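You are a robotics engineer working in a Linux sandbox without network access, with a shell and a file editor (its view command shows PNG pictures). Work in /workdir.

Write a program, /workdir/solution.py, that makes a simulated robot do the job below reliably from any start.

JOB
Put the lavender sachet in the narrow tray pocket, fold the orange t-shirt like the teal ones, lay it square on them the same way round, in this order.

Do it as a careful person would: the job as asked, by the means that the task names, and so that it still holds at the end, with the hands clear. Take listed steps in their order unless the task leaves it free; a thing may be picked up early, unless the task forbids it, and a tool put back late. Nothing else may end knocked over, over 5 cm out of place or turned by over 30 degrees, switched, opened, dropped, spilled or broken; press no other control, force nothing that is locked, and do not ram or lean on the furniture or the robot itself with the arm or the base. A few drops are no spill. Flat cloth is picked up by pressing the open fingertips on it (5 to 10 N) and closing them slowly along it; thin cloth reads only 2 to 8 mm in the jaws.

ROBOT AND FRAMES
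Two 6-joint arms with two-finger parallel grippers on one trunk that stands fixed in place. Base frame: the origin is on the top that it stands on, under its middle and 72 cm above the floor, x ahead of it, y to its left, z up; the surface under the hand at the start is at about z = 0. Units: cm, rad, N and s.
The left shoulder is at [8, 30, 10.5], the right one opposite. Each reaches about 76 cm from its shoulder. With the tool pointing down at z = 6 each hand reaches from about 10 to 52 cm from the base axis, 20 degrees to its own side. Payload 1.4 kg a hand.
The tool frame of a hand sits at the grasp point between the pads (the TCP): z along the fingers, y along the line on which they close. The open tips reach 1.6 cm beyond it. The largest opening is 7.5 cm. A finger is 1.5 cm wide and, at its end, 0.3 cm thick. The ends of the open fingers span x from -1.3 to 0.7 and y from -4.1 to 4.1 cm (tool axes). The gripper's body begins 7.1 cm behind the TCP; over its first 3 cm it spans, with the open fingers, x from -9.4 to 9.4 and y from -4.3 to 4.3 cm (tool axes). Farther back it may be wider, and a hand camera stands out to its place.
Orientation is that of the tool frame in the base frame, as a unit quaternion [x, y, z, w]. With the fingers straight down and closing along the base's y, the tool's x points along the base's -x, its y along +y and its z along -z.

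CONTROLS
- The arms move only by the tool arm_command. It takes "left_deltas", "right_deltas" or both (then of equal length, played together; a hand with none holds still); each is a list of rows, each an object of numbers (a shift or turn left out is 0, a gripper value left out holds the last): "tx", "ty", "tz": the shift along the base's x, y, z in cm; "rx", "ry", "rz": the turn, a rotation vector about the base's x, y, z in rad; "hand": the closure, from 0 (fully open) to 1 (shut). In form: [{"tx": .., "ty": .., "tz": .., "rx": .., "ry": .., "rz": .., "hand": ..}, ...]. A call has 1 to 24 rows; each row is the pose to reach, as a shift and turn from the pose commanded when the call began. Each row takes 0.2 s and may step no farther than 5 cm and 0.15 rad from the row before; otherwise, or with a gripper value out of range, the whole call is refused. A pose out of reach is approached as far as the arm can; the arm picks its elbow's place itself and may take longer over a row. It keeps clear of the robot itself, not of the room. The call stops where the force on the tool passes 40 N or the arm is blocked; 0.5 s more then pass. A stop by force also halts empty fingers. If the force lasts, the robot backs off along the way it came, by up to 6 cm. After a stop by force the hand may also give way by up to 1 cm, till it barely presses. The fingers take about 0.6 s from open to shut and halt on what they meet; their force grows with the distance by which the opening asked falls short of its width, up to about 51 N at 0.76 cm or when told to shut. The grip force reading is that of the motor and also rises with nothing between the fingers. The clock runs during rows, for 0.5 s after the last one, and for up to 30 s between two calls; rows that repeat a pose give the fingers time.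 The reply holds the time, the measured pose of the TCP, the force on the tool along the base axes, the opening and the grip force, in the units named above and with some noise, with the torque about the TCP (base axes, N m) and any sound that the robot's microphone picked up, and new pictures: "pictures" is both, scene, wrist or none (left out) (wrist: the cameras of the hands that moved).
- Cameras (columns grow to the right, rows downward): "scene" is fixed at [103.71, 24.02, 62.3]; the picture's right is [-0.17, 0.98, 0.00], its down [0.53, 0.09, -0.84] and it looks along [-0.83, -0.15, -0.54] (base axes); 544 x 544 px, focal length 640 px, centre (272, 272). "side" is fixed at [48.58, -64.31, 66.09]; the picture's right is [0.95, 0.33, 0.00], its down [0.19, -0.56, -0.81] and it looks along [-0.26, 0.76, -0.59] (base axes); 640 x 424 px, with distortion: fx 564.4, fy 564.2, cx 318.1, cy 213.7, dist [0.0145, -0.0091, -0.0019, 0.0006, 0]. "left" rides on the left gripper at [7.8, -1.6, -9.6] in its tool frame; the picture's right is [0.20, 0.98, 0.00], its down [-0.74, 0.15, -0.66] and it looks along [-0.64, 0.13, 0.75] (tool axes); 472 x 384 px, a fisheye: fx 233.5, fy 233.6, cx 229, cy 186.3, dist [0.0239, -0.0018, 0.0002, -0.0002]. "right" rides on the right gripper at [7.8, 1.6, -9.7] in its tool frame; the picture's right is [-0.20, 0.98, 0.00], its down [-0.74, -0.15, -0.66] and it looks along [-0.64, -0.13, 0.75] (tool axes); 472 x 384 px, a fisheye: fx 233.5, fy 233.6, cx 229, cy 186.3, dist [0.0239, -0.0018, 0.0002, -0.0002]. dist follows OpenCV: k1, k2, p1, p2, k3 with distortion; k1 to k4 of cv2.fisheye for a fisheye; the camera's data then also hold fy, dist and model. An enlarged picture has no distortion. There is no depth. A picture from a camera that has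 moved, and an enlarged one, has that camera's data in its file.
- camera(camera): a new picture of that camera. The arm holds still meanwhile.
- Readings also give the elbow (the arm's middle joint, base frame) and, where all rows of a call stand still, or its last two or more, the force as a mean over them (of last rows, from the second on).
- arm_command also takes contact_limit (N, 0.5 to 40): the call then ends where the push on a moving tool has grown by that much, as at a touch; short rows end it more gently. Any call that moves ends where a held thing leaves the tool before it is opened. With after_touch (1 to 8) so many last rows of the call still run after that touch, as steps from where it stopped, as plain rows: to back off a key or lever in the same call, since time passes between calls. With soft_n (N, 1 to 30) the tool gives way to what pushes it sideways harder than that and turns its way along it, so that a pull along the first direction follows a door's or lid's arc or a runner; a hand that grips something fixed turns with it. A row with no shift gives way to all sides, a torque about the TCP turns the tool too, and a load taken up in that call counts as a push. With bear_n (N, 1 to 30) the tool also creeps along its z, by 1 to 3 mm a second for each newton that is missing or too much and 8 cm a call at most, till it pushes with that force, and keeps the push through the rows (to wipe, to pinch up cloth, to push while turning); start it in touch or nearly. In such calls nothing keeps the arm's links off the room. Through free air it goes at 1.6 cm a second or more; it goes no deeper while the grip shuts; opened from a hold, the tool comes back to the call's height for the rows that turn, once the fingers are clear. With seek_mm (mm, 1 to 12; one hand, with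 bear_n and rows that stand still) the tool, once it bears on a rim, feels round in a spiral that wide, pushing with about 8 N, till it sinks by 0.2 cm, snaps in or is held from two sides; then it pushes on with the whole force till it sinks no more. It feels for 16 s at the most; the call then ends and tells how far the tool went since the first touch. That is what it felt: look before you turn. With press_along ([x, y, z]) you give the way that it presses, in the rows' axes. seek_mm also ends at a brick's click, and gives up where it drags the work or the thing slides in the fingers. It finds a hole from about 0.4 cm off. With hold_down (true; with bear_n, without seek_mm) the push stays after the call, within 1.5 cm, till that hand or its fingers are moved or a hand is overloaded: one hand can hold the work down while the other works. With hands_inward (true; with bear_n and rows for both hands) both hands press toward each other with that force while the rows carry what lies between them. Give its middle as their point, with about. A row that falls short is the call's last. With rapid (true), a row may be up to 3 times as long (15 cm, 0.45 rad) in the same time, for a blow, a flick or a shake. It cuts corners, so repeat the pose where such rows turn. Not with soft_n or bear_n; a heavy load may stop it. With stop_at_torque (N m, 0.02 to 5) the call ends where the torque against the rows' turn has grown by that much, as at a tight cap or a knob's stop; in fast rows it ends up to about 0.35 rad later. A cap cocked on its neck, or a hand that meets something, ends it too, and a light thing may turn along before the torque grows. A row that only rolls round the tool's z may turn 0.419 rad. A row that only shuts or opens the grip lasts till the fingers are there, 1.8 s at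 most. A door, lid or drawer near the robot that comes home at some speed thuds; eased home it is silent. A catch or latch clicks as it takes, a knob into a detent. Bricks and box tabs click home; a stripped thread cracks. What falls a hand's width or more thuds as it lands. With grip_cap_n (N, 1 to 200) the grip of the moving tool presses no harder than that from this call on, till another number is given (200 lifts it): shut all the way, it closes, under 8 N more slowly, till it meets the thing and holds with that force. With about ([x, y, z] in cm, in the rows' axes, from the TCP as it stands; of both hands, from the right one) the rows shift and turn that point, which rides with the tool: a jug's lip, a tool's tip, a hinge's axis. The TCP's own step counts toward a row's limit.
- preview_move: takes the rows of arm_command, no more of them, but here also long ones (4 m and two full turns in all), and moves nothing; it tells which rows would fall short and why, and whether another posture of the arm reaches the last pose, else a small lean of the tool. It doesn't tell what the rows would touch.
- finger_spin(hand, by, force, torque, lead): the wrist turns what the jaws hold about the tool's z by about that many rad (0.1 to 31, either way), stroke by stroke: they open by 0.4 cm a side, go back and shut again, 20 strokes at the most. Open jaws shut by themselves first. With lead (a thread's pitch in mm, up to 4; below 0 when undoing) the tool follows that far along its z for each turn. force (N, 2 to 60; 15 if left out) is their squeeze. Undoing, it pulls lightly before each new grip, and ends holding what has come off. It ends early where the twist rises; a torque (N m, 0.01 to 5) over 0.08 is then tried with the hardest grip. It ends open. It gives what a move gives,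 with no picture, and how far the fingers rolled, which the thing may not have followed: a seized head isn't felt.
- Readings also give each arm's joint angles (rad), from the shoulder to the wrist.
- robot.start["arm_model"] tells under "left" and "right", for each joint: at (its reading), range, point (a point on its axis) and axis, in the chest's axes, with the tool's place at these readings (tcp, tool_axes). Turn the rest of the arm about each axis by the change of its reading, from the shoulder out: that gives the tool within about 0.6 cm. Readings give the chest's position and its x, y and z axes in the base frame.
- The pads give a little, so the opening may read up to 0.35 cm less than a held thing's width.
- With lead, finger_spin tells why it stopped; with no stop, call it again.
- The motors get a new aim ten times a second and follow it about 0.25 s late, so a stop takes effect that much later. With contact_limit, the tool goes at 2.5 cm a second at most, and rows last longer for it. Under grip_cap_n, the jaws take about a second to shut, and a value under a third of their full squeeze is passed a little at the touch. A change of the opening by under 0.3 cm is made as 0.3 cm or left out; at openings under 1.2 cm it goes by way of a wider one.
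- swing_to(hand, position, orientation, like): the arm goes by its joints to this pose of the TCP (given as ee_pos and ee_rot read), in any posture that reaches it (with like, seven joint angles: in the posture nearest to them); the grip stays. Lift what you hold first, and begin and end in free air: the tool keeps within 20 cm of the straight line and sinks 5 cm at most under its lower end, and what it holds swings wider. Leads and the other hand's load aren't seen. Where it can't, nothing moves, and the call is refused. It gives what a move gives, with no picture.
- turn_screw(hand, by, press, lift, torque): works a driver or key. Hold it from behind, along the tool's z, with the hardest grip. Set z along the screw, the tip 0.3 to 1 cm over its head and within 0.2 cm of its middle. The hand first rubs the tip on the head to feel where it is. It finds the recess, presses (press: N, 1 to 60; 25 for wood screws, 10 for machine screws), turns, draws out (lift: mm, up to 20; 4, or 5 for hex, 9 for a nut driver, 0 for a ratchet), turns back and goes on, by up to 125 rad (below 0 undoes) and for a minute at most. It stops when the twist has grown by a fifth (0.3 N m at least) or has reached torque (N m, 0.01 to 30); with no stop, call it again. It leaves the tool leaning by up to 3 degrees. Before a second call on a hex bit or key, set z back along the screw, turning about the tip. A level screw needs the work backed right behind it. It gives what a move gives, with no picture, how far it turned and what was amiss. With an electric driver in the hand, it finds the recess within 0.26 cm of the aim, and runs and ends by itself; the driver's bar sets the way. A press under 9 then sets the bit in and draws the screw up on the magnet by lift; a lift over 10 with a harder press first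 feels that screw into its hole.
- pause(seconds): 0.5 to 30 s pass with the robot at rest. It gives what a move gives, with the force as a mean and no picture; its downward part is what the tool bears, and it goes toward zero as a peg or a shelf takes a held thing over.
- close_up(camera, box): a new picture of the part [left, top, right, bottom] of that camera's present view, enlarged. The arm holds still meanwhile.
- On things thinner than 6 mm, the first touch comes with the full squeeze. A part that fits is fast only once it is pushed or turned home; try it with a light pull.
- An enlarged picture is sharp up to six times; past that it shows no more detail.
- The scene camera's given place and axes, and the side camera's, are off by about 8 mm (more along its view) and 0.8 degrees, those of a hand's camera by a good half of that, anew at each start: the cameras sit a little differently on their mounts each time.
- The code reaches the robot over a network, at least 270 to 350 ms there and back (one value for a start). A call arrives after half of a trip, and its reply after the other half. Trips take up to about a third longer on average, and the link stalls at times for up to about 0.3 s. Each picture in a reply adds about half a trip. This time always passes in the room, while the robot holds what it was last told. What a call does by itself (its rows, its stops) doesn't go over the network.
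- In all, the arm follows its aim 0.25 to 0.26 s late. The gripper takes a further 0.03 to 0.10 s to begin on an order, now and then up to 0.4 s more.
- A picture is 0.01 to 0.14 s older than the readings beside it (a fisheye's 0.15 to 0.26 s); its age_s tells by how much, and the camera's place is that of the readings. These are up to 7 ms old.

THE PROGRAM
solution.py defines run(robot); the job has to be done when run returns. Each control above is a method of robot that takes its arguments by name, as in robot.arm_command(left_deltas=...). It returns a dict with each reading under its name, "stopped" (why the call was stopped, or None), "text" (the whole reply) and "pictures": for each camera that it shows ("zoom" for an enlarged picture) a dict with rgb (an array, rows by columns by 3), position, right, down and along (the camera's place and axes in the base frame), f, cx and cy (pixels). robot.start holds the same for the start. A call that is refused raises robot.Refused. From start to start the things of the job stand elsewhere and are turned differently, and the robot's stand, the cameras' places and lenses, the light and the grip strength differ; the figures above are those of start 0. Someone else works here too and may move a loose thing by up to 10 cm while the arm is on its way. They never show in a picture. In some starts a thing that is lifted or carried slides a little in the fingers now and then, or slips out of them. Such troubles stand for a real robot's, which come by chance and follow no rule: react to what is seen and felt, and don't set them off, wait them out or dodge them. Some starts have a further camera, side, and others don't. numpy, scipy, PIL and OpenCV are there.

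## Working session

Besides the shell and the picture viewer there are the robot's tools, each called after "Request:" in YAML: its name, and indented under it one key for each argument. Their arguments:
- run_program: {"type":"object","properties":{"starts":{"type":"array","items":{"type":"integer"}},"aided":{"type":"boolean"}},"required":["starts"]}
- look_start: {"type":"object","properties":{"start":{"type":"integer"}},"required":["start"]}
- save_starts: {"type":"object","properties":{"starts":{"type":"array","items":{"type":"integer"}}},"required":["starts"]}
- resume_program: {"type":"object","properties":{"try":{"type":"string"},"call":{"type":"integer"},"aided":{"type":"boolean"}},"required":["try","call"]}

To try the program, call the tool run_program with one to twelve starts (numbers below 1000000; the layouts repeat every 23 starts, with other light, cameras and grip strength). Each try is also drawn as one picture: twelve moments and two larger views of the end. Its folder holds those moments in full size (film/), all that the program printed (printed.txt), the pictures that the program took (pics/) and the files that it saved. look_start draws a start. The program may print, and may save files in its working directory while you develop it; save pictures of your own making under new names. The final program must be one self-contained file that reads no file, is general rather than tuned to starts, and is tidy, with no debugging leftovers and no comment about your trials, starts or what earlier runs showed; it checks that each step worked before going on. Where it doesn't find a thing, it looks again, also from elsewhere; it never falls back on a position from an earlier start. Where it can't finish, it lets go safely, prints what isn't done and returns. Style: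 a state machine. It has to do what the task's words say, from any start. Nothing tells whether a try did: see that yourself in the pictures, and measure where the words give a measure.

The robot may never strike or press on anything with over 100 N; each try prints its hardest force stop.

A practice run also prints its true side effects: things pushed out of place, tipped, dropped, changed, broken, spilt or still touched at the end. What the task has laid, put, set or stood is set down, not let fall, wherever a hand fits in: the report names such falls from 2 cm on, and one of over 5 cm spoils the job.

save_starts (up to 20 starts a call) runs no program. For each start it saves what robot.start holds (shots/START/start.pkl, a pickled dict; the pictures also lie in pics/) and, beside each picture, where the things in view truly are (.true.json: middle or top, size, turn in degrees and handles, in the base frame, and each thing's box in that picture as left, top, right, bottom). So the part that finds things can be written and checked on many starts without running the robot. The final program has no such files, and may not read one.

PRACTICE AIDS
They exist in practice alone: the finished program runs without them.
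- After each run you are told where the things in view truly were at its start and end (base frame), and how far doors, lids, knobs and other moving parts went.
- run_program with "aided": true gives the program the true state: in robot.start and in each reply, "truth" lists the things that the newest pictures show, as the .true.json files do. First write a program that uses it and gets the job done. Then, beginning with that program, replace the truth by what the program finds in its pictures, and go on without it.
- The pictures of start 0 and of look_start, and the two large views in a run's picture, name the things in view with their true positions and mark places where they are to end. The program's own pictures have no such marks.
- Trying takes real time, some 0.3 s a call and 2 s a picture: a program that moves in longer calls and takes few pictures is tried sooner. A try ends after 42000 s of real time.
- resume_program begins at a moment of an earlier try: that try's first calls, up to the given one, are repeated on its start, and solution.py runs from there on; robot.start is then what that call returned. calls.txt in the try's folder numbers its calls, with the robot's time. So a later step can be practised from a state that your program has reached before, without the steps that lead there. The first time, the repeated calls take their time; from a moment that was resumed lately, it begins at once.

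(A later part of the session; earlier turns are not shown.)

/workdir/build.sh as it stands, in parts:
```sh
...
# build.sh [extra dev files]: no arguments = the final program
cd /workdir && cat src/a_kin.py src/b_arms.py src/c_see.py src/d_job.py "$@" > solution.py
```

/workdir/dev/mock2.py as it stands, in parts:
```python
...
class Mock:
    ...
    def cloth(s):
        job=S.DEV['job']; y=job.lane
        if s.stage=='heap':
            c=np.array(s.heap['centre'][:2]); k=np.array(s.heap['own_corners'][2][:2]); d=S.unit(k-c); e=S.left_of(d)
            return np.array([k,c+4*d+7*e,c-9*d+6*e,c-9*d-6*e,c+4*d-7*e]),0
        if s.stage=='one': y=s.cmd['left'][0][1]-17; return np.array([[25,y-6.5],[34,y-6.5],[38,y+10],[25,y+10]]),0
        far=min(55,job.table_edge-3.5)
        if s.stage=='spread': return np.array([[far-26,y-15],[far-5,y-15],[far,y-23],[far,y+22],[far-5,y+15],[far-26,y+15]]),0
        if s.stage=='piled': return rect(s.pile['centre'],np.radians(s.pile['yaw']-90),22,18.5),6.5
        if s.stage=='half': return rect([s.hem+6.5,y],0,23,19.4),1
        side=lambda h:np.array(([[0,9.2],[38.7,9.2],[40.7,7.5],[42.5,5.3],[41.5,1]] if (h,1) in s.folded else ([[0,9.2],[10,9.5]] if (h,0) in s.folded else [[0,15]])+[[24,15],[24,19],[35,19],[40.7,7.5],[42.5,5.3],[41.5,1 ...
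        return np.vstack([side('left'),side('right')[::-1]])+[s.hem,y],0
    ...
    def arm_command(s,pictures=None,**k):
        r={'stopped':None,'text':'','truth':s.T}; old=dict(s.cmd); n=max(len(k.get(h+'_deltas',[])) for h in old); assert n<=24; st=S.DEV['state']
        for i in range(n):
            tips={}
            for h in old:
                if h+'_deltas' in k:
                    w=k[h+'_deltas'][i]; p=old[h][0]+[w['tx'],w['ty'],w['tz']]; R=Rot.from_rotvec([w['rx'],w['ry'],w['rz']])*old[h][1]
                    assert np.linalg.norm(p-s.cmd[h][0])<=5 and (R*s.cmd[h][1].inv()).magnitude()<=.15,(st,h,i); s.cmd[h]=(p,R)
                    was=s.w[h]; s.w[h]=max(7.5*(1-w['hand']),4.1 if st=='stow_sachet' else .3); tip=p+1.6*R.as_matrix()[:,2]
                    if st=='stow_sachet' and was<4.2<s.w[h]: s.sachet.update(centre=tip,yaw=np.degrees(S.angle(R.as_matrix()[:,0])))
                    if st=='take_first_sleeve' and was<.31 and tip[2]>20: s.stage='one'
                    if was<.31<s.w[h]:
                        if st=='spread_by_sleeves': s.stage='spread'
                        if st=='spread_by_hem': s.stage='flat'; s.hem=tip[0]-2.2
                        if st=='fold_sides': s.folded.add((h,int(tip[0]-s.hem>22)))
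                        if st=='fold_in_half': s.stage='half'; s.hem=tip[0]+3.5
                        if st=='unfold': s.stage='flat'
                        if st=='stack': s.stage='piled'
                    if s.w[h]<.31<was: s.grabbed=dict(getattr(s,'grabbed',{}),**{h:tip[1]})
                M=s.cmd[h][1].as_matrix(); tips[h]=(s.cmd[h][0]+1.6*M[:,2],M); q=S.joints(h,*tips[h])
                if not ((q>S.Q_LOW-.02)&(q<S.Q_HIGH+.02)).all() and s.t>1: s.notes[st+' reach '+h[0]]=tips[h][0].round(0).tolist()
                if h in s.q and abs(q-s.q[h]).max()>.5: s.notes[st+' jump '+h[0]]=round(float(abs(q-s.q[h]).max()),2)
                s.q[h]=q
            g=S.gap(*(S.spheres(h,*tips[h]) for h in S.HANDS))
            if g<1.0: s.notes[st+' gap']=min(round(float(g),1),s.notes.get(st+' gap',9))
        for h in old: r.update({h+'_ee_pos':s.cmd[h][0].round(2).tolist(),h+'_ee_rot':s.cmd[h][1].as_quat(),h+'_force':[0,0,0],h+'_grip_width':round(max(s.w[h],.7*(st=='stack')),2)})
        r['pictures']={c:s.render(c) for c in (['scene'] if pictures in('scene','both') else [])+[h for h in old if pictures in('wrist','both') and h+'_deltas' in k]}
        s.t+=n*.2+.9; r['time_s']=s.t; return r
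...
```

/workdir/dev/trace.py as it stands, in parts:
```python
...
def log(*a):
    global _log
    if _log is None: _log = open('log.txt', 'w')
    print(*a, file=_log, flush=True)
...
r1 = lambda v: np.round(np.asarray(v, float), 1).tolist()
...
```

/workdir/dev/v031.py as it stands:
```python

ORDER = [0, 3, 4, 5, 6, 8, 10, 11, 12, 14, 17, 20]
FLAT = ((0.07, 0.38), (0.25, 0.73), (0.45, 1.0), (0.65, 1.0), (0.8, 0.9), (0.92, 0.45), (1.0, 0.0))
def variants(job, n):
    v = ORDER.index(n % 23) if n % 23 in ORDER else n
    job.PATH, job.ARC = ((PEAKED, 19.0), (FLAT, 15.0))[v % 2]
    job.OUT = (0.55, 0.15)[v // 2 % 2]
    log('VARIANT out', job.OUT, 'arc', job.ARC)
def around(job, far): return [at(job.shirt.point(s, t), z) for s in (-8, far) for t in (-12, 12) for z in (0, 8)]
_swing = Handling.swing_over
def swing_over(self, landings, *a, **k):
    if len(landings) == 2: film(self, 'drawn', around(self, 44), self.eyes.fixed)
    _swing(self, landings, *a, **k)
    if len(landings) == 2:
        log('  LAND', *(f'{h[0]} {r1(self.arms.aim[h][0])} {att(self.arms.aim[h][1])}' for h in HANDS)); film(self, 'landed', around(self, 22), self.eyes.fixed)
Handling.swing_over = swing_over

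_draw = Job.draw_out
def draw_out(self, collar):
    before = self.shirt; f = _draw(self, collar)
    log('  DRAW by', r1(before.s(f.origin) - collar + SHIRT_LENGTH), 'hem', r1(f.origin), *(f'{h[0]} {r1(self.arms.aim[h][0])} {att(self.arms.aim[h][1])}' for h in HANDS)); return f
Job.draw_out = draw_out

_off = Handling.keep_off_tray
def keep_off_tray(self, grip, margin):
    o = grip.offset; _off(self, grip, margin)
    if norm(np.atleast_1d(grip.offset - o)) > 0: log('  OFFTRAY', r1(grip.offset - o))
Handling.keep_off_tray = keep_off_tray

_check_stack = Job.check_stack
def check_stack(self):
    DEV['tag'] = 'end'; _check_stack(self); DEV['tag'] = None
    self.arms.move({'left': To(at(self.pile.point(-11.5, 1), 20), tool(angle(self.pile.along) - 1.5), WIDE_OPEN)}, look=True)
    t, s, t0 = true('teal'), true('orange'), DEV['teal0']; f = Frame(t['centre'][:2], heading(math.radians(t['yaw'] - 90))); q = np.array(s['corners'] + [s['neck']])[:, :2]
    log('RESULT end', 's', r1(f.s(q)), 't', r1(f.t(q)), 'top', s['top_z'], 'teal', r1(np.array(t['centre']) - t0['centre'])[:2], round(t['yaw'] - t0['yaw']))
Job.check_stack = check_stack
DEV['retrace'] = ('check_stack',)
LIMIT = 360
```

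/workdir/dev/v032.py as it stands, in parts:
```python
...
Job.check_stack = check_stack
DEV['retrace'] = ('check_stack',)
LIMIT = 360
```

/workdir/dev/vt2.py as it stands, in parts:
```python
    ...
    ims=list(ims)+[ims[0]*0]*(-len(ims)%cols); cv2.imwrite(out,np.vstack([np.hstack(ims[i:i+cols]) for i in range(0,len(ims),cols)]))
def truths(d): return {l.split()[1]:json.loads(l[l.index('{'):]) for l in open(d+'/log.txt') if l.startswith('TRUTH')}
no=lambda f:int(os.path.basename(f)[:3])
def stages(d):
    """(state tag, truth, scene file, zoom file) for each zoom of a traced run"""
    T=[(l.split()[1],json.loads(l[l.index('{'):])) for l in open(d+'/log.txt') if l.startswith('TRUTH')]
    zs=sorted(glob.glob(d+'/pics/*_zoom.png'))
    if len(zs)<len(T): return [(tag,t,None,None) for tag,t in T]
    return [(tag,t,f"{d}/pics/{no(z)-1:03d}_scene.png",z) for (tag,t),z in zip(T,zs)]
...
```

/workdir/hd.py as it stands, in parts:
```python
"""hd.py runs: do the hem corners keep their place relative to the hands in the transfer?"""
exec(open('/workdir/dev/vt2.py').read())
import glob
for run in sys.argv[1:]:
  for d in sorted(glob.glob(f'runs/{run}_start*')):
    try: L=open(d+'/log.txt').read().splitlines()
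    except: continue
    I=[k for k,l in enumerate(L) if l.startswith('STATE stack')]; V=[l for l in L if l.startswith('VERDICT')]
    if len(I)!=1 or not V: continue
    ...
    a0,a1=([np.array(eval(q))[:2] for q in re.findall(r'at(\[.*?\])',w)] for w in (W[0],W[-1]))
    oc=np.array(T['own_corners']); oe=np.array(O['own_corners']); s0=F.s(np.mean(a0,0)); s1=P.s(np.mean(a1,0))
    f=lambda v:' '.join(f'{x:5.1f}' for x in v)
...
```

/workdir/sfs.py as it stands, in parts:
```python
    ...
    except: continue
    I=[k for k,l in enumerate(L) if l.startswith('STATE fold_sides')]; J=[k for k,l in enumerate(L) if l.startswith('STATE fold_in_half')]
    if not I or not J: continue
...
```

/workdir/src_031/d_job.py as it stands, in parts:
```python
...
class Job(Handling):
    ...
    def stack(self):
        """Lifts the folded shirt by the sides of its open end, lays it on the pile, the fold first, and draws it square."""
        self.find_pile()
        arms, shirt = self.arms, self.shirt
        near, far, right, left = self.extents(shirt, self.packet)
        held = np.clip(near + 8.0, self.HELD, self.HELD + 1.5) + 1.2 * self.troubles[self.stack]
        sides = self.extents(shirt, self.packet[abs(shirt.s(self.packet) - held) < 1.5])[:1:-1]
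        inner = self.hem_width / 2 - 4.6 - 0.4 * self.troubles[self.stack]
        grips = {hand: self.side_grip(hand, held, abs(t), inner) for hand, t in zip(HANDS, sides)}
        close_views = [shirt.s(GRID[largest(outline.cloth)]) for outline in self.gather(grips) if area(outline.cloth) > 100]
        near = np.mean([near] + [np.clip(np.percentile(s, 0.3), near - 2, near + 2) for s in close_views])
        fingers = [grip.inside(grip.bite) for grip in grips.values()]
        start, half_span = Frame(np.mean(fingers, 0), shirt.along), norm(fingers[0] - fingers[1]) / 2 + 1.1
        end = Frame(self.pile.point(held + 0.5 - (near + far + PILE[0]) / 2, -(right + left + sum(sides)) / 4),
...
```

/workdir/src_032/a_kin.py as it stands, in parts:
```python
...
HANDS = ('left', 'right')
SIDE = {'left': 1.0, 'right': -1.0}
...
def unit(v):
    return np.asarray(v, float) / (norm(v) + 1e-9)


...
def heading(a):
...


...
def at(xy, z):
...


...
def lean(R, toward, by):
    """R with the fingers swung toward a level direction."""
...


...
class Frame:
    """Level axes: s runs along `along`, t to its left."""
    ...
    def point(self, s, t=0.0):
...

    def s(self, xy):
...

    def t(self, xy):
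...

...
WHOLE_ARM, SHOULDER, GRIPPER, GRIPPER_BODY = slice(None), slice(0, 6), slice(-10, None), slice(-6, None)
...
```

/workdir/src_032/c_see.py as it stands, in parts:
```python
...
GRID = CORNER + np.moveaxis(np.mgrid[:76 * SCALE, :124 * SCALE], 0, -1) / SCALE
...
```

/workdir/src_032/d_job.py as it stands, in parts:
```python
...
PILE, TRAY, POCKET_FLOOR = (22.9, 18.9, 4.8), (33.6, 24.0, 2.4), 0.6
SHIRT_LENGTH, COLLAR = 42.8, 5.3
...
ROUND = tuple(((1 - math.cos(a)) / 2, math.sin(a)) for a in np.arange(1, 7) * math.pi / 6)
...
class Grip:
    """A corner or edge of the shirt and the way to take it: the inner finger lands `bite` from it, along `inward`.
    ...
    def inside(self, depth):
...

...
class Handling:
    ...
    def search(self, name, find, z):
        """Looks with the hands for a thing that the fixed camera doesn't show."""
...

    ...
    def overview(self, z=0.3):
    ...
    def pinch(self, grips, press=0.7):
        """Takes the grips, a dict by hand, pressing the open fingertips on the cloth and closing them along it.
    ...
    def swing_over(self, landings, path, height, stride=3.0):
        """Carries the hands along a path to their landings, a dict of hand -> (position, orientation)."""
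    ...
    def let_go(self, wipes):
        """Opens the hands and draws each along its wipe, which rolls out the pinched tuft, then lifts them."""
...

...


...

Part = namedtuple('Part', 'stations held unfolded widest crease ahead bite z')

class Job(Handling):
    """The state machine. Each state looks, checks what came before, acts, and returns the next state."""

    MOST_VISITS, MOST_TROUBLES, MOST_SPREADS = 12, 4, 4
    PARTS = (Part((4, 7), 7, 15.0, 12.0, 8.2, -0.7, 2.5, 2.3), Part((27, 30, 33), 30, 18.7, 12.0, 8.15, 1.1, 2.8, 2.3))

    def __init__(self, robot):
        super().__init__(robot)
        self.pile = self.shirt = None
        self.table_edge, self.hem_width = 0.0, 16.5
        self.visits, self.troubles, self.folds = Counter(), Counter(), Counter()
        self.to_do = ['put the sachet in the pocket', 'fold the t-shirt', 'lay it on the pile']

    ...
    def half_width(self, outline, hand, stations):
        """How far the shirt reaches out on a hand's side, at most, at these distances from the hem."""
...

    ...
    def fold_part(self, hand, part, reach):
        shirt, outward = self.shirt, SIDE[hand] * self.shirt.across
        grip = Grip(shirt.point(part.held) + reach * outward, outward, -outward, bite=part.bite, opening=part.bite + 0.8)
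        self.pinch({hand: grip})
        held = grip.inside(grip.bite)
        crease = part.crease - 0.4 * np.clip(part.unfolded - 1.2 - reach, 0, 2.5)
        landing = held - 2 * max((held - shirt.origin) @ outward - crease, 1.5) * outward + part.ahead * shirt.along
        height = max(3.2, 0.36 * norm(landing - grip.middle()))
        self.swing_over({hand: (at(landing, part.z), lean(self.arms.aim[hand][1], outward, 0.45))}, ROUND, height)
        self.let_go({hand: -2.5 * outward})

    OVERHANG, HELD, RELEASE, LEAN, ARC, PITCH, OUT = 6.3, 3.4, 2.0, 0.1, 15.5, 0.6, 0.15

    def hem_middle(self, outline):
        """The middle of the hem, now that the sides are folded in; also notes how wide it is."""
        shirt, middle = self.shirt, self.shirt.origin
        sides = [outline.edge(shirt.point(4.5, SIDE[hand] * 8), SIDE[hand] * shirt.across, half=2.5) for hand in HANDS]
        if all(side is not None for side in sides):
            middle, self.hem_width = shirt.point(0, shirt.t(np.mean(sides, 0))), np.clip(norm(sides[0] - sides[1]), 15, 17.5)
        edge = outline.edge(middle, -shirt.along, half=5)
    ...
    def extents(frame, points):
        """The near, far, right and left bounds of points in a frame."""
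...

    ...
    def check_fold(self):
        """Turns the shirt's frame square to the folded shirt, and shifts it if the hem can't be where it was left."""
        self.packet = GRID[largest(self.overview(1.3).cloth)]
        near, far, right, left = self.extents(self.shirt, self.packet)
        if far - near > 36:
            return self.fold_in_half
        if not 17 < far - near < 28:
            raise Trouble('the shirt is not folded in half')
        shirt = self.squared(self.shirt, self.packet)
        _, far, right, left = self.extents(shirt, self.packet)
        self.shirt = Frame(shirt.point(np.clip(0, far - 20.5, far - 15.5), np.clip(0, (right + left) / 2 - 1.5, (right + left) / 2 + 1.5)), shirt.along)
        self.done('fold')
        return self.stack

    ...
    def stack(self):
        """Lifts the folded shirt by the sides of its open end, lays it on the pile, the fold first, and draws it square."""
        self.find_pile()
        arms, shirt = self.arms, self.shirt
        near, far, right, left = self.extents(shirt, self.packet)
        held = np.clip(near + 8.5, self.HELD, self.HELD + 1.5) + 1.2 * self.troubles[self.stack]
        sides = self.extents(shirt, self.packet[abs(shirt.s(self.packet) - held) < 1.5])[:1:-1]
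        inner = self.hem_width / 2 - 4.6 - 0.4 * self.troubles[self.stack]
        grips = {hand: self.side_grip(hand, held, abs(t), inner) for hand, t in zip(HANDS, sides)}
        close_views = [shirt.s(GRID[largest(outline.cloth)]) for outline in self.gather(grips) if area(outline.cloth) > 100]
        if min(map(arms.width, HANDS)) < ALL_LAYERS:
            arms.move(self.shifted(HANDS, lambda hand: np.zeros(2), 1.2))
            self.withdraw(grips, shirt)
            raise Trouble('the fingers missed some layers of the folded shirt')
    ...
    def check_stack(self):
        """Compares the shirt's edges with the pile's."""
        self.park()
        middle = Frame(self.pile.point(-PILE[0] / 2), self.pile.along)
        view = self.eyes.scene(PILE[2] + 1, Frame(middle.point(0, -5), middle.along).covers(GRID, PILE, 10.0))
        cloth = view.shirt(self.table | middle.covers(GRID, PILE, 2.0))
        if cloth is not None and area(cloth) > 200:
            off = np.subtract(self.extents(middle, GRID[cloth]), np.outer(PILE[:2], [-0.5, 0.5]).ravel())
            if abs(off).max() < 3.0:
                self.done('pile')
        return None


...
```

```bash
cd /workdir; cat dev/vt2.py; cat > slv.py <<'EOF'
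"""slv.py runs: sleeve tips before and after the side folds, and heights"""
exec(open('/workdir/dev/vt2.py').read())
import glob
for run in sys.argv[1:]:
  for d in sorted(glob.glob(f'runs/{run}_start*')):
    try: L=open(d+'/log.txt').read().splitlines()
    except: continue
    I=[k for k,l in enumerate(L) if l.startswith('STATE fold_sides')]; J=[k for k,l in enumerate(L) if l.startswith('STATE fold_in_half')]; K=[k for k,l in enumerate(L) if l.startswith('STATE stack')]
    if not I or not J or not K: continue
    fr=eval(L[I[0]].split('frame')[1]); F=Frame(fr[:2],heading(math.radians(fr[2])))
    tr=lambda b:[json.loads(l[l.index('{'):]) for l in L[:b] if l.startswith('TRUTH')][-1]
    f=lambda T:' '.join('(%4.1f %5.1f %3.1f)'%(F.s(np.array(p[:2])),F.t(np.array(p[:2])),p[2]) for p in T['own_corners'][2:])+' top %.1f'%T['top_z']
    V=[l for l in L if l.startswith('VERDICT')]
    print(d[5:].replace('start',''),'flat',f(tr(I[0])),'| strip',f(tr(J[0])),'| packet %.1f'%tr(K[0])['top_z'],'pile %.1f'%(float(re.search(r'top (\S+)',V[0])[1])-4.8), ([l for l in L if 'VARIANT' in l] or [''])[0][8:])
EOF
python slv.py 031 032; sed -n 1,311p src/c_see.py | sed -n '/^class Outline/,/^class Eyes/p'
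```

```text
"""helpers for offline vision tests (src version)"""
import sys,glob,json,re,time,pickle,os
for f in ('a_kin','b_arms','c_see'): exec(open(f'/workdir/src/{f}.py').read())
EDGE={0:62,1:62,2:62,3:62,4:62,5:67,6:62,7:62,8:62,9:60,10:67,11:62,12:62,13:59,14:62,15:54.5,16:67,17:62,18:59,19:62,20:62,21:62,22:62}
ORDER=[6,7,9,11,13,14,16,17,18,19,21,22]
def things(n): return json.load(open(f'/workdir/shots/{n%23}/pics/000_scene.true.json'))['things']
def thing(n,name): return max((t for t in things(n) if name in t['name']),key=lambda t:t.get('centre',[0,0,0])[2])
def tablemask(n):
    t=thing(n,'laundry tray'); f=Frame(t['centre'][:2],heading(math.radians(t['yaw']-90)))
    return (GRID[...,0]>9)&(GRID[...,0]<EDGE[n%23]-1.5)&(f.t(GRID)<-13)&(f.t(GRID)>-80)
def pic(f):
    c=json.load(open(f[:-4]+'.json')); c['rgb']=cv2.imread(f)[:,:,::-1].copy()
    for k in('position','right','down','along'): c[k]=np.array(c[k])
    return c
def tip(c,h):
    s=SIDE[h]; C=np.array([[.2*s,.98,0],[-.74,.15*s,-.66],[-.64,.13*s,.75]]); R=np.array([c['right'],c['down'],c['along']]).T@C
    U,_,V=np.linalg.svd(R); R=U@V
    return c['position']+R@[-7.8,1.6*s,11.25],R
_m={}
def handview(n,f,z):
    h='left' if 'left' in os.path.basename(f) else 'right'; c=pic(f); p,R=tip(c,h); d=os.path.dirname(f)
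    if (d,h) not in _m:
        c0=pic(f'{d}/000_{h}.png'); e=mount_error(c0,*tip(c0,h),7.5); _m[d,h]=np.zeros(3) if e is None else e
    c['position']=c['position']+R@_m[d,h]; return View(c,z,p)
def draw(v,centre,reach,mask=None,pts=(),text='',size=None,polys=()):
    im=(np.clip(v.rgb,0,1)*255).astype(np.uint8)[:,:,::-1].copy(); im[~v.seen]//=3
    px=lambda p:tuple(int(round(x)) for x in ((np.asarray(p)[:2]-CORNER)*SCALE)[::-1])
    if mask is not None: cv2.drawContours(im,cv2.findContours(mask.astype(np.uint8),cv2.RETR_LIST,cv2.CHAIN_APPROX_NONE)[0],-1,(255,0,0),1)
    for P,col in polys: cv2.polylines(im,[np.array([px(p) for p in P])],True,col,1)
    for p,col in pts:
        if p is not None: cv2.circle(im,px(p),2,col,-1)
    r=int(reach*SCALE); c=px(centre); im=cv2.copyMakeBorder(im,300,300,300,300,0)[c[1]+300-r:c[1]+300+r,c[0]+300-r:c[0]+300+r][::-1,::-1].copy()
    if size: im=cv2.resize(im,(size,size),interpolation=cv2.INTER_AREA if size<2*r else cv2.INTER_LINEAR)
    cv2.putText(im,text,(2,11),0,.4,(0,0,0),3); cv2.putText(im,text,(2,11),0,.4,(255,255,255),1); return im
def rect(f,size): return [f.point(a*size[0]/2,b*size[1]/2) for a,b in((1,1),(1,-1),(-1,-1),(-1,1))]
def grid(ims,cols,out='/tmp/a.png'):
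    ims=list(ims)+[ims[0]*0]*(-len(ims)%cols); cv2.imwrite(out,np.vstack([np.hstack(ims[i:i+cols]) for i in range(0,len(ims),cols)]))
def truths(d): return {l.split()[1]:json.loads(l[l.index('{'):]) for l in open(d+'/log.txt') if l.startswith('TRUTH')}
no=lambda f:int(os.path.basename(f)[:3])
def stages(d):
    """(state tag, truth, scene file, zoom file) for each zoom of a traced run"""
    T=[(l.split()[1],json.loads(l[l.index('{'):])) for l in open(d+'/log.txt') if l.startswith('TRUTH')]
    zs=sorted(glob.glob(d+'/pics/*_zoom.png'))
    if len(zs)<len(T): return [(tag,t,None,None) for tag,t in T]
    return [(tag,t,f"{d}/pics/{no(z)-1:03d}_scene.png",z) for (tag,t),z in zip(T,zs)]
def pictures(d):
    """(state, camera, file) for each picture the program asked for, from the log"""
    L=open(d+'/log.txt').read().splitlines(); st=None; out=[]
    files={c:[f for f in sorted(glob.glob(d+f'/pics/*_{c}.png')) if no(f)>0] for c in('left','right','scene')}
    for l in L:
        if l.startswith('STATE'): st=l.split()[1]
        m=re.search(r' (scene|left|right|right/left|left/right)$',l) if l.startswith('[') else None
        if m:
            for c in m[1].split('/'):
                if files[c]: out.append((st,c,files[c].pop(0)))
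    return out
def shots(d):
    """(call, tag, camera, is_zoom, file, truth or None) for each picture of a run traced with PIC lines"""
    L=open(d+'/log.txt').read().splitlines(); files={}; out=[]
    for i,l in enumerate(L):
        if l.startswith('  PIC'):
            _,call,tag,cam,*names=l.split()
            for nm in names:
                fs=files.setdefault(nm,[f for f in sorted(glob.glob(d+f'/pics/*_{nm}.png')) if no(f)>0])
                t=json.loads(L[i+1][L[i+1].index('{'):]) if i+1<len(L) and L[i+1].startswith('TRUTH') else None
                if fs: out.append((int(call),tag,cam if nm=='zoom' else nm,nm=='zoom',fs.pop(0),t))
    return out
def stages(d): return [(tag,t,None,f) for _,tag,cam,z,f,t in shots(d) if t]
DROOP=3.3e-4
def stages(d):
    S=[(tag,t,None,f) for _,tag,cam,z,f,t in shots(d) if t]
    return S or [(l.split()[1],json.loads(l[l.index('{'):]),None,None) for l in open(d+'/log.txt') if l.startswith('TRUTH')]
031_322 flat (32.5  12.9 0.2) (30.1 -15.8 1.0) top 3.2 | strip (31.2   4.6 1.8) (27.7  -2.7 1.4) top 4.5 | packet 4.1 pile 4.7 out 0.55 arc 19.0
031_325 flat (28.4  14.9 0.1) (29.9 -16.9 0.8) top 3.6 | strip (28.1   5.6 2.2) (28.6  -3.7 1.9) top 3.9 | packet 17.7 pile 4.3 out 0.55 arc 15.0
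031_326 flat (30.2  14.4 0.1) (32.3 -15.6 0.1) top 2.7 | strip (28.1   3.0 2.8) (30.2  -4.7 2.2) top 4.4 | packet 5.5 pile 4.7 out 0.15 arc 19.0
031_327 flat (29.6  15.8 0.1) (31.6 -14.9 0.1) top 2.6 | strip (29.8   4.9 3.5) (31.4  -4.2 2.2) top 5.4 | packet 4.7 pile 5.1 out 0.15 arc 15.0
031_328 flat (30.2  14.2 0.9) (29.0 -17.9 0.1) top 3.7 | strip (27.7   2.0 1.4) (30.6  -4.7 2.4) top 3.9 | packet 5.3 pile 4.4 out 0.55 arc 19.0
031_330 flat (30.1  18.4 0.9) (29.7 -16.1 0.1) top 3.2 | strip (27.8   1.3 3.4) (29.6  -4.7 1.5) top 4.8 | packet 4.4 pile 4.6 out 0.55 arc 15.0
031_332 flat (31.5  14.1 0.7) (31.0 -16.0 1.5) top 3.5 | strip (30.4   3.3 1.2) (29.8  -4.5 1.8) top 3.9 | packet 5.3 pile 4.5 out 0.15 arc 19.0
031_333 flat (29.9  15.8 0.8) (31.6 -16.5 0.1) top 2.6 | strip (29.1   5.9 3.1) (31.1  -5.6 2.7) top 5.4 | packet 4.7 pile 4.8 out 0.15 arc 15.0
031_334 flat (32.7  16.2 0.1) (30.1 -16.7 1.6) top 3.1 | strip (30.1   3.2 1.9) (27.8  -2.3 2.1) top 3.9 | packet 3.9 pile 4.2 out 0.55 arc 19.0
031_336 flat (31.9  14.8 0.1) (31.5 -14.7 0.1) top 3.2 | strip (31.7   5.0 3.2) (29.8  -5.1 1.1) top 4.4 | packet 5.0 pile 5.0 out 0.55 arc 15.0
031_339 flat (31.1  12.6 0.1) (29.1 -18.4 0.1) top 2.9 | strip (30.6   6.0 3.3) (27.0  -3.1 3.7) top 4.6 | packet 4.6 pile 4.1 out 0.15 arc 19.0
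031_342 flat (29.9  17.2 0.6) (29.6 -15.8 0.4) top 2.5 | strip (29.7   4.1 2.9) (26.4  -4.6 2.9) top 5.3 | packet 3.8 pile 5.1 out 0.15 arc 15.0
032_345 flat (31.0  13.8 0.1) (30.9 -16.5 0.1) top 3.2 | strip (27.6   4.3 1.5) (28.2  -5.3 2.8) top 4.5 | packet 4.7 pile 4.8 
032_346 flat (31.6  12.4 0.1) (31.2 -18.1 0.1) top 2.9 | strip (30.7   4.8 3.4) (30.6  -2.8 1.0) top 5.2 | packet 4.8 pile 4.7 
032_347 flat (31.3  16.5 0.1) (31.3 -15.6 0.4) top 3.0 | strip (29.1   4.2 1.8) (28.1  -4.2 2.5) top 4.1 | packet 3.6 pile 4.6 
032_352 flat (30.1  14.4 0.1) (31.2 -16.8 0.1) top 3.7 | strip (28.6   2.8 1.5) (31.4  -3.1 0.9) top 4.4 | packet 4.1 pile 4.8 
032_354 flat (31.4  16.6 0.1) (31.2 -16.1 0.1) top 2.8 | strip (30.1   3.2 2.4) (29.8  -4.7 2.4) top 4.1 | packet 4.5 pile 5.6 
032_358 flat (32.0  14.2 0.5) (30.7 -15.5 0.5) top 3.1 | strip (30.3   5.0 2.7) (30.3  -5.0 1.4) top 4.4 | packet 3.8 pile 5.3 
032_360 flat (31.1  18.4 0.9) (30.2 -14.5 0.8) top 3.2 | strip (28.7  -1.3 1.3) (27.9  -5.5 2.2) top 4.2 | packet 4.3 pile 4.8 
032_361 flat (31.2  17.6 0.1) (31.0 -17.4 0.1) top 3.7 | strip (28.4  -3.1 1.3) (27.8  -2.8 3.6) top 5.2 | packet 3.2 pile 4.6 
032_364 flat (29.4  14.7 0.1) (30.6 -18.2 0.1) top 3.6 | strip (27.7   2.5 2.3) (29.2  -5.9 1.9) top 4.1 | packet 3.7 pile 3.7 
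032_366 flat (31.3  17.9 0.8) (31.0 -15.6 0.1) top 2.9 | strip (31.3   2.7 2.1) (30.2  -4.9 1.9) top 3.2 | packet 3.8 pile 5.1 
class Outline:
    """The shirt's outline, pieced together from the views taken since it was last touched."""

    def __init__(self):
        self.cloth, self.seen = np.zeros((2, *GRID.shape[:2]), bool)
        self.distance = np.full(GRID.shape[:2], np.inf)

    def add(self, view, table):
        cloth = view.shirt(table)
        if cloth is None:
            return
        known = cloth | (view.seen & ~grown(table & opened(~view.warm, 2), 2))
        self.seen |= view.seen
        better = known & (view.distance <= self.distance)
        self.cloth[better], self.distance[better] = cloth[better], view.distance[better]

    def rim(self, wanted):
        """The best seen of the outline's points for which `wanted` holds."""
        bare = ~self.cloth & np.isfinite(self.distance)
        rim = largest(opened(self.cloth, 2)) & grown(opened(bare, 2), 2)
        points, distance = GRID[rim], self.distance[rim]
        keep = wanted(points)
        return points[keep & (distance < distance[keep].min() + 9)] if keep.any() else points[keep]

    def corner(self, outward, near, radius):
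        """The point within `radius` of `near` that lies farthest outward, or None."""
        points = self.rim(lambda p: norm(p - near) < radius)
        if len(points) < 10:
            return None
        reach = points @ outward
        return points[reach > reach.max() - 0.25].mean(0)

    def edge(self, near, outward, reach=5.0, half=1.5):
        """Where the line through `near` leaves the cloth in the direction `outward`, or None."""
        frame = Frame(near, outward)
        points = self.rim(lambda p: frame.covers(p, (2 * reach, 2 * half)))
        lane = np.floor(frame.t(points) * 2.5)
        outermost = [frame.s(points[lane == i]).max() for i in np.unique(lane)]
        return frame.point(np.median(outermost)) if len(outermost) >= 2.5 * half else None

    def middle(self, near=None, radius=4.0):
        """The middle of the cloth, or of its part around `near`."""
        points = GRID[largest(self.cloth)]
        if near is not None:
            points = points[norm(points - near) < radius]
        return points.mean(0) if len(points) else None


class Eyes:
```

```bash
cd /workdir; python - <<'EOF'
p='src/d_job.py'; s=open(p).read()
def rep(a,b):
    global s
    assert s.count(a)==1,(s.count(a),a); s=s.replace(a,b)
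rep("= 6.3, 3.4, 2.0, 0.1, 15.5, 0.6, 0.15","= 3.2, 4.4, 2.0, 0.1, 15.5, 0.6, 0.15")
rep("np.clip(near + 8.5, self.HELD","np.clip(near + 8.0, self.HELD")
rep("np.clip(0, far - 20.5, far - 15.5)","np.clip(0, far - 21.5, far - 16.5)")
rep("'stations held unfolded widest crease ahead bite z'","'stations held unfolded widest crease follows ahead bite'")
rep("(Part((4, 7), 7, 15.0, 12.0, 8.2, -0.7, 2.5, 2.3), Part((27, 30, 33), 30, 18.7, 12.0, 8.15, 1.1, 2.8, 2.3))",
    "(Part((4, 7), 6.5, 15.0, 12.0, 8.2, 0.55, -0.7, 2.5), Part((27, 30, 33), 30, 18.7, 12.0, 8.15, 0.0, 1.1, 2.8))")
rep("""        grip = Grip(shirt.point(part.held) + reach * outward, outward, -outward, bite=part.bite, opening=part.bite + 0.8)
""","""        seen = shirt.point(part.held) + reach * outward
        grip = Grip(seen, outward, -outward, bite=part.bite, opening=part.bite + 0.8)
""")
rep("crease = part.crease - 0.4 * np.clip","crease = part.crease + part.follows * (grip.point - seen) @ outward - 0.4 * np.clip")
rep("at(landing, part.z)","at(landing, 2.3)")
rep("""            off = np.subtract(self.extents(middle, GRID[cloth]), np.outer(PILE[:2], [-0.5, 0.5]).ravel())
            if abs(off).max() < 3.0:
""","""            bounds = np.reshape(self.extents(middle, GRID[cloth]), (2, 2))
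            if abs(np.ptp(bounds, axis=1) - PILE[:2]).max() < 3.0 and abs(bounds.mean(1)).max() < 3.0:
""")
rep("Compares the shirt's edges with the pile's.","Compares the shirt's size and place with the pile's.")
open(p,'w').write(s)
s=open('dev/v032.py').read()
open('dev/v033.py','w').write('''
ORDER = [0, 3, 4, 5, 6, 8, 10, 11, 12, 14, 17, 20]
def variants(job, n):
    v = ORDER.index(n % 23) if n % 23 in ORDER else n
    job.TIP, job.LIFT, job.CREASE = ((14.5, 5.0, 7.9), (16.3, 5.5, 8.15), (15.4, 8.5, 8.0))[v % 3]
    log('VARIANT tip', job.TIP, 'lift', job.LIFT)

def fold_sides(self):
    outline = self.overview(0.8)
    for hand in HANDS:
        for k, part in enumerate(self.PARTS):
            if k == 1 and not self.folds[hand, 'shoulder']:
                self.folds[hand, 'shoulder'] += 1
                fold_shoulder(self, hand, outline)
                return self.fold_sides
            reach = self.half_width(outline, hand, part.stations)
            if (reach or part.unfolded * (not k and not self.folds[hand, part])) > part.widest and self.folds[hand, part] < 2 - k:
                self.folds[hand, part] += 1
                self.fold_part(hand, part, reach or part.unfolded)
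                return self.fold_sides
    return self.fold_in_half
Job.fold_sides = fold_sides

def fold_shoulder(self, hand, outline):
    shirt, outward = self.shirt, SIDE[hand] * self.shirt.across
    normal = unit(0.53 * outward + 0.85 * shirt.along)
    guess = shirt.point(SHIRT_LENGTH - 0.62 * (self.TIP - COLLAR), SIDE[hand] * self.TIP)
    edge = outline.edge(guess, shirt.along, 5)
    grip = Grip(guess if edge is None else edge, normal, -outward - shirt.along, bite=3.1, opening=4.1, doubt=2.5, tilt=0.2)
    log('  SHOULDER', hand, edge is not None and r1([shirt.s(edge), shirt.t(edge)]))
    self.pinch({hand: grip}, press=0.9)
    held = grip.inside(grip.bite)
    landing = held - 2 * max((held - shirt.origin) @ outward - self.CREASE, 1.5) * outward + 0.8 * shirt.along
    self.swing_over({hand: (at(landing, 2.3), lean(self.arms.aim[hand][1], outward, 0.45))}, ROUND, self.LIFT)
    self.let_go({hand: -2.5 * outward})
'''+s.replace("DEV['retrace'] = ('check_stack',)","DEV['retrace'] = ('check_stack', 'fold_sides')"))
EOF
sed -i "s/s.hem=tip\[0\]+3.5/s.hem=tip[0]+0.6/; s/rect(\[s.hem+6.5,y\],0,23,19.4)/rect([s.hem+8,y],0,22.6,19.4)/" dev/mock2.py
./build.sh dev/trace.py dev/v033.py; OMP_NUM_THREADS=1 python dev/mock2.py 0 3 4 5 6 8 10 11 12 14 17 20 9 21; grep -h -A8 "SHOULDER " /tmp/mock/start{0,5}/log.txt | cut -c1-200
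```

```text
0 sim 211 cpu 12 piled {} Done.
3 sim 213 cpu 11 piled {} Done.
4 sim 217 cpu 12 piled {} Done.
5 sim 211 cpu 11 piled {} Done.
6 sim 217 cpu 9 piled {} Done.
8 sim 216 cpu 9 piled {} Done.
10 sim 211 cpu 8 piled {} Done.
11 sim 213 cpu 8 piled {} Done.
12 sim 216 cpu 10 piled {} Done.
14 sim 212 cpu 11 piled {} Done.
17 sim 218 cpu 12 piled {} Done.
20 sim 216 cpu 13 piled {} Done.
9 sim 214 cpu 12 piled {} Done.
21 sim 219 cpu 11 piled {} Done.
  SHOULDER left [38.1, 14.5]
  PIC 49 fold_sides - left
[117.0 real 0] n10 gap34.4 l cmd[51.4, 9.7, 4.8] at[51.4, 9.7, 4.8] Fz0 w4.1 left
  GRIP left [52.1, 10.5] moved [0.0, 0.0]  yaw -45 z [0.21, -0.21, -0.96]
[120.5 real 0] n13 gap34.4 l cmd[51.4, 9.8, -0.9] at[51.4, 9.8, -0.9] Fz0 w0.3 
  BLIND l st[38.1, 14.5] off0.0 rock0.00 yaw-45 z[0.21, -0.21, -0.96] y[0.71, 0.71, 0.0]
[122.8 real 0] n7 gap19.4 l cmd[50.7, -0.5, 2.3] at[50.7, -0.5, 2.3] Fz0 w0.3 
[125.1 real 0] n7 gap17.5 l cmd[50.7, -3.7, 9.3] at[50.7, -3.7, 9.3] Fz0 w2.8 
STATE fold_sides frame [14.0, -4.0, -0.1]
--
  SHOULDER right [37.7, -14.5]
  PIC 63 fold_sides - right
[145.2 real 0] n10 gap32.5 r cmd[51.0, -17.8, 4.8] at[51.0, -17.8, 4.8] Fz0 w4.1 right
  GRIP right [51.7, -18.5] moved [0.0, -0.0]  yaw 45 z [0.14, 0.14, -0.98]
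[148.7 real 0] n13 gap33.3 r cmd[51.0, -17.8, -0.9] at[51.0, -17.8, -0.9] Fz0 w0.3 
  BLIND r st[37.8, -14.5] off0.0 rock0.00 yaw45 z[0.14, 0.14, -0.98] y[-0.71, 0.71, -0.0]
[151.0 real 0] n7 gap17.8 r cmd[50.4, -7.5, 2.3] at[50.4, -7.5, 2.3] Fz0 w0.3 
[153.3 real 0] n7 gap14.4 r cmd[50.4, -4.3, 9.3] at[50.4, -4.4, 9.3] Fz0 w2.8 
STATE fold_sides frame [14.0, -4.0, -0.1]
--
  SHOULDER left [37.9, 14.5]
  PIC 49 fold_sides - left
[116.6 real 0] n10 gap34.3 l cmd[51.6, 6.0, 4.8] at[51.6, 6.0, 4.8] Fz0 w4.1 left
  GRIP left [52.3, 6.7] moved [-0.0, -0.0]  yaw -45 z [0.21, -0.21, -0.96]
[120.1 real 0] n13 gap34.3 l cmd[51.5, 5.9, -0.9] at[51.5, 5.9, -0.9] Fz0 w0.3 
  BLIND l st[37.8, 14.5] off0.0 rock0.00 yaw-45 z[0.21, -0.21, -0.96] y[0.71, 0.7, 0.0]
[122.4 real 0] n7 gap20.3 l cmd[50.8, -4.3, 2.3] at[50.8, -4.3, 2.3] Fz0 w0.3 
[124.7 real 0] n7 gap17.9 l cmd[50.8, -7.4, 9.3] at[50.8, -7.4, 9.3] Fz0 w2.8 
STATE fold_sides frame [14.4, -7.6, -0.2]
--
  SHOULDER right [37.6, -14.5]
  PIC 63 fold_sides - right
[144.8 real 0] n10 gap31.7 r cmd[51.2, -21.6, 4.8] at[51.2, -21.6, 4.8] Fz0 w4.1 right
  GRIP right [51.9, -22.3] moved [0.0, -0.0]  yaw 45 z [0.14, 0.14, -0.98]
[148.3 real 0] n13 gap32.5 r cmd[51.2, -21.6, -0.9] at[51.2, -21.6, -0.9] Fz0 w0.3 
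  BLIND r st[37.6, -14.5] off0.0 rock0.00 yaw45 z[0.14, 0.14, -0.98] y[-0.7, 0.71, -0.0]
[150.6 real 0] n7 gap18.1 r cmd[50.6, -11.3, 2.3] at[50.6, -11.3, 2.3] Fz0 w0.3 
[152.9 real 0] n7 gap13.0 r cmd[50.6, -8.1, 9.3] at[50.6, -8.1, 9.3] Fz0 w2.8 
STATE fold_sides frame [14.4, -7.6, -0.2]
```

```bash
cd /workdir; cp -r src src_033
```

```text
(no output)
```

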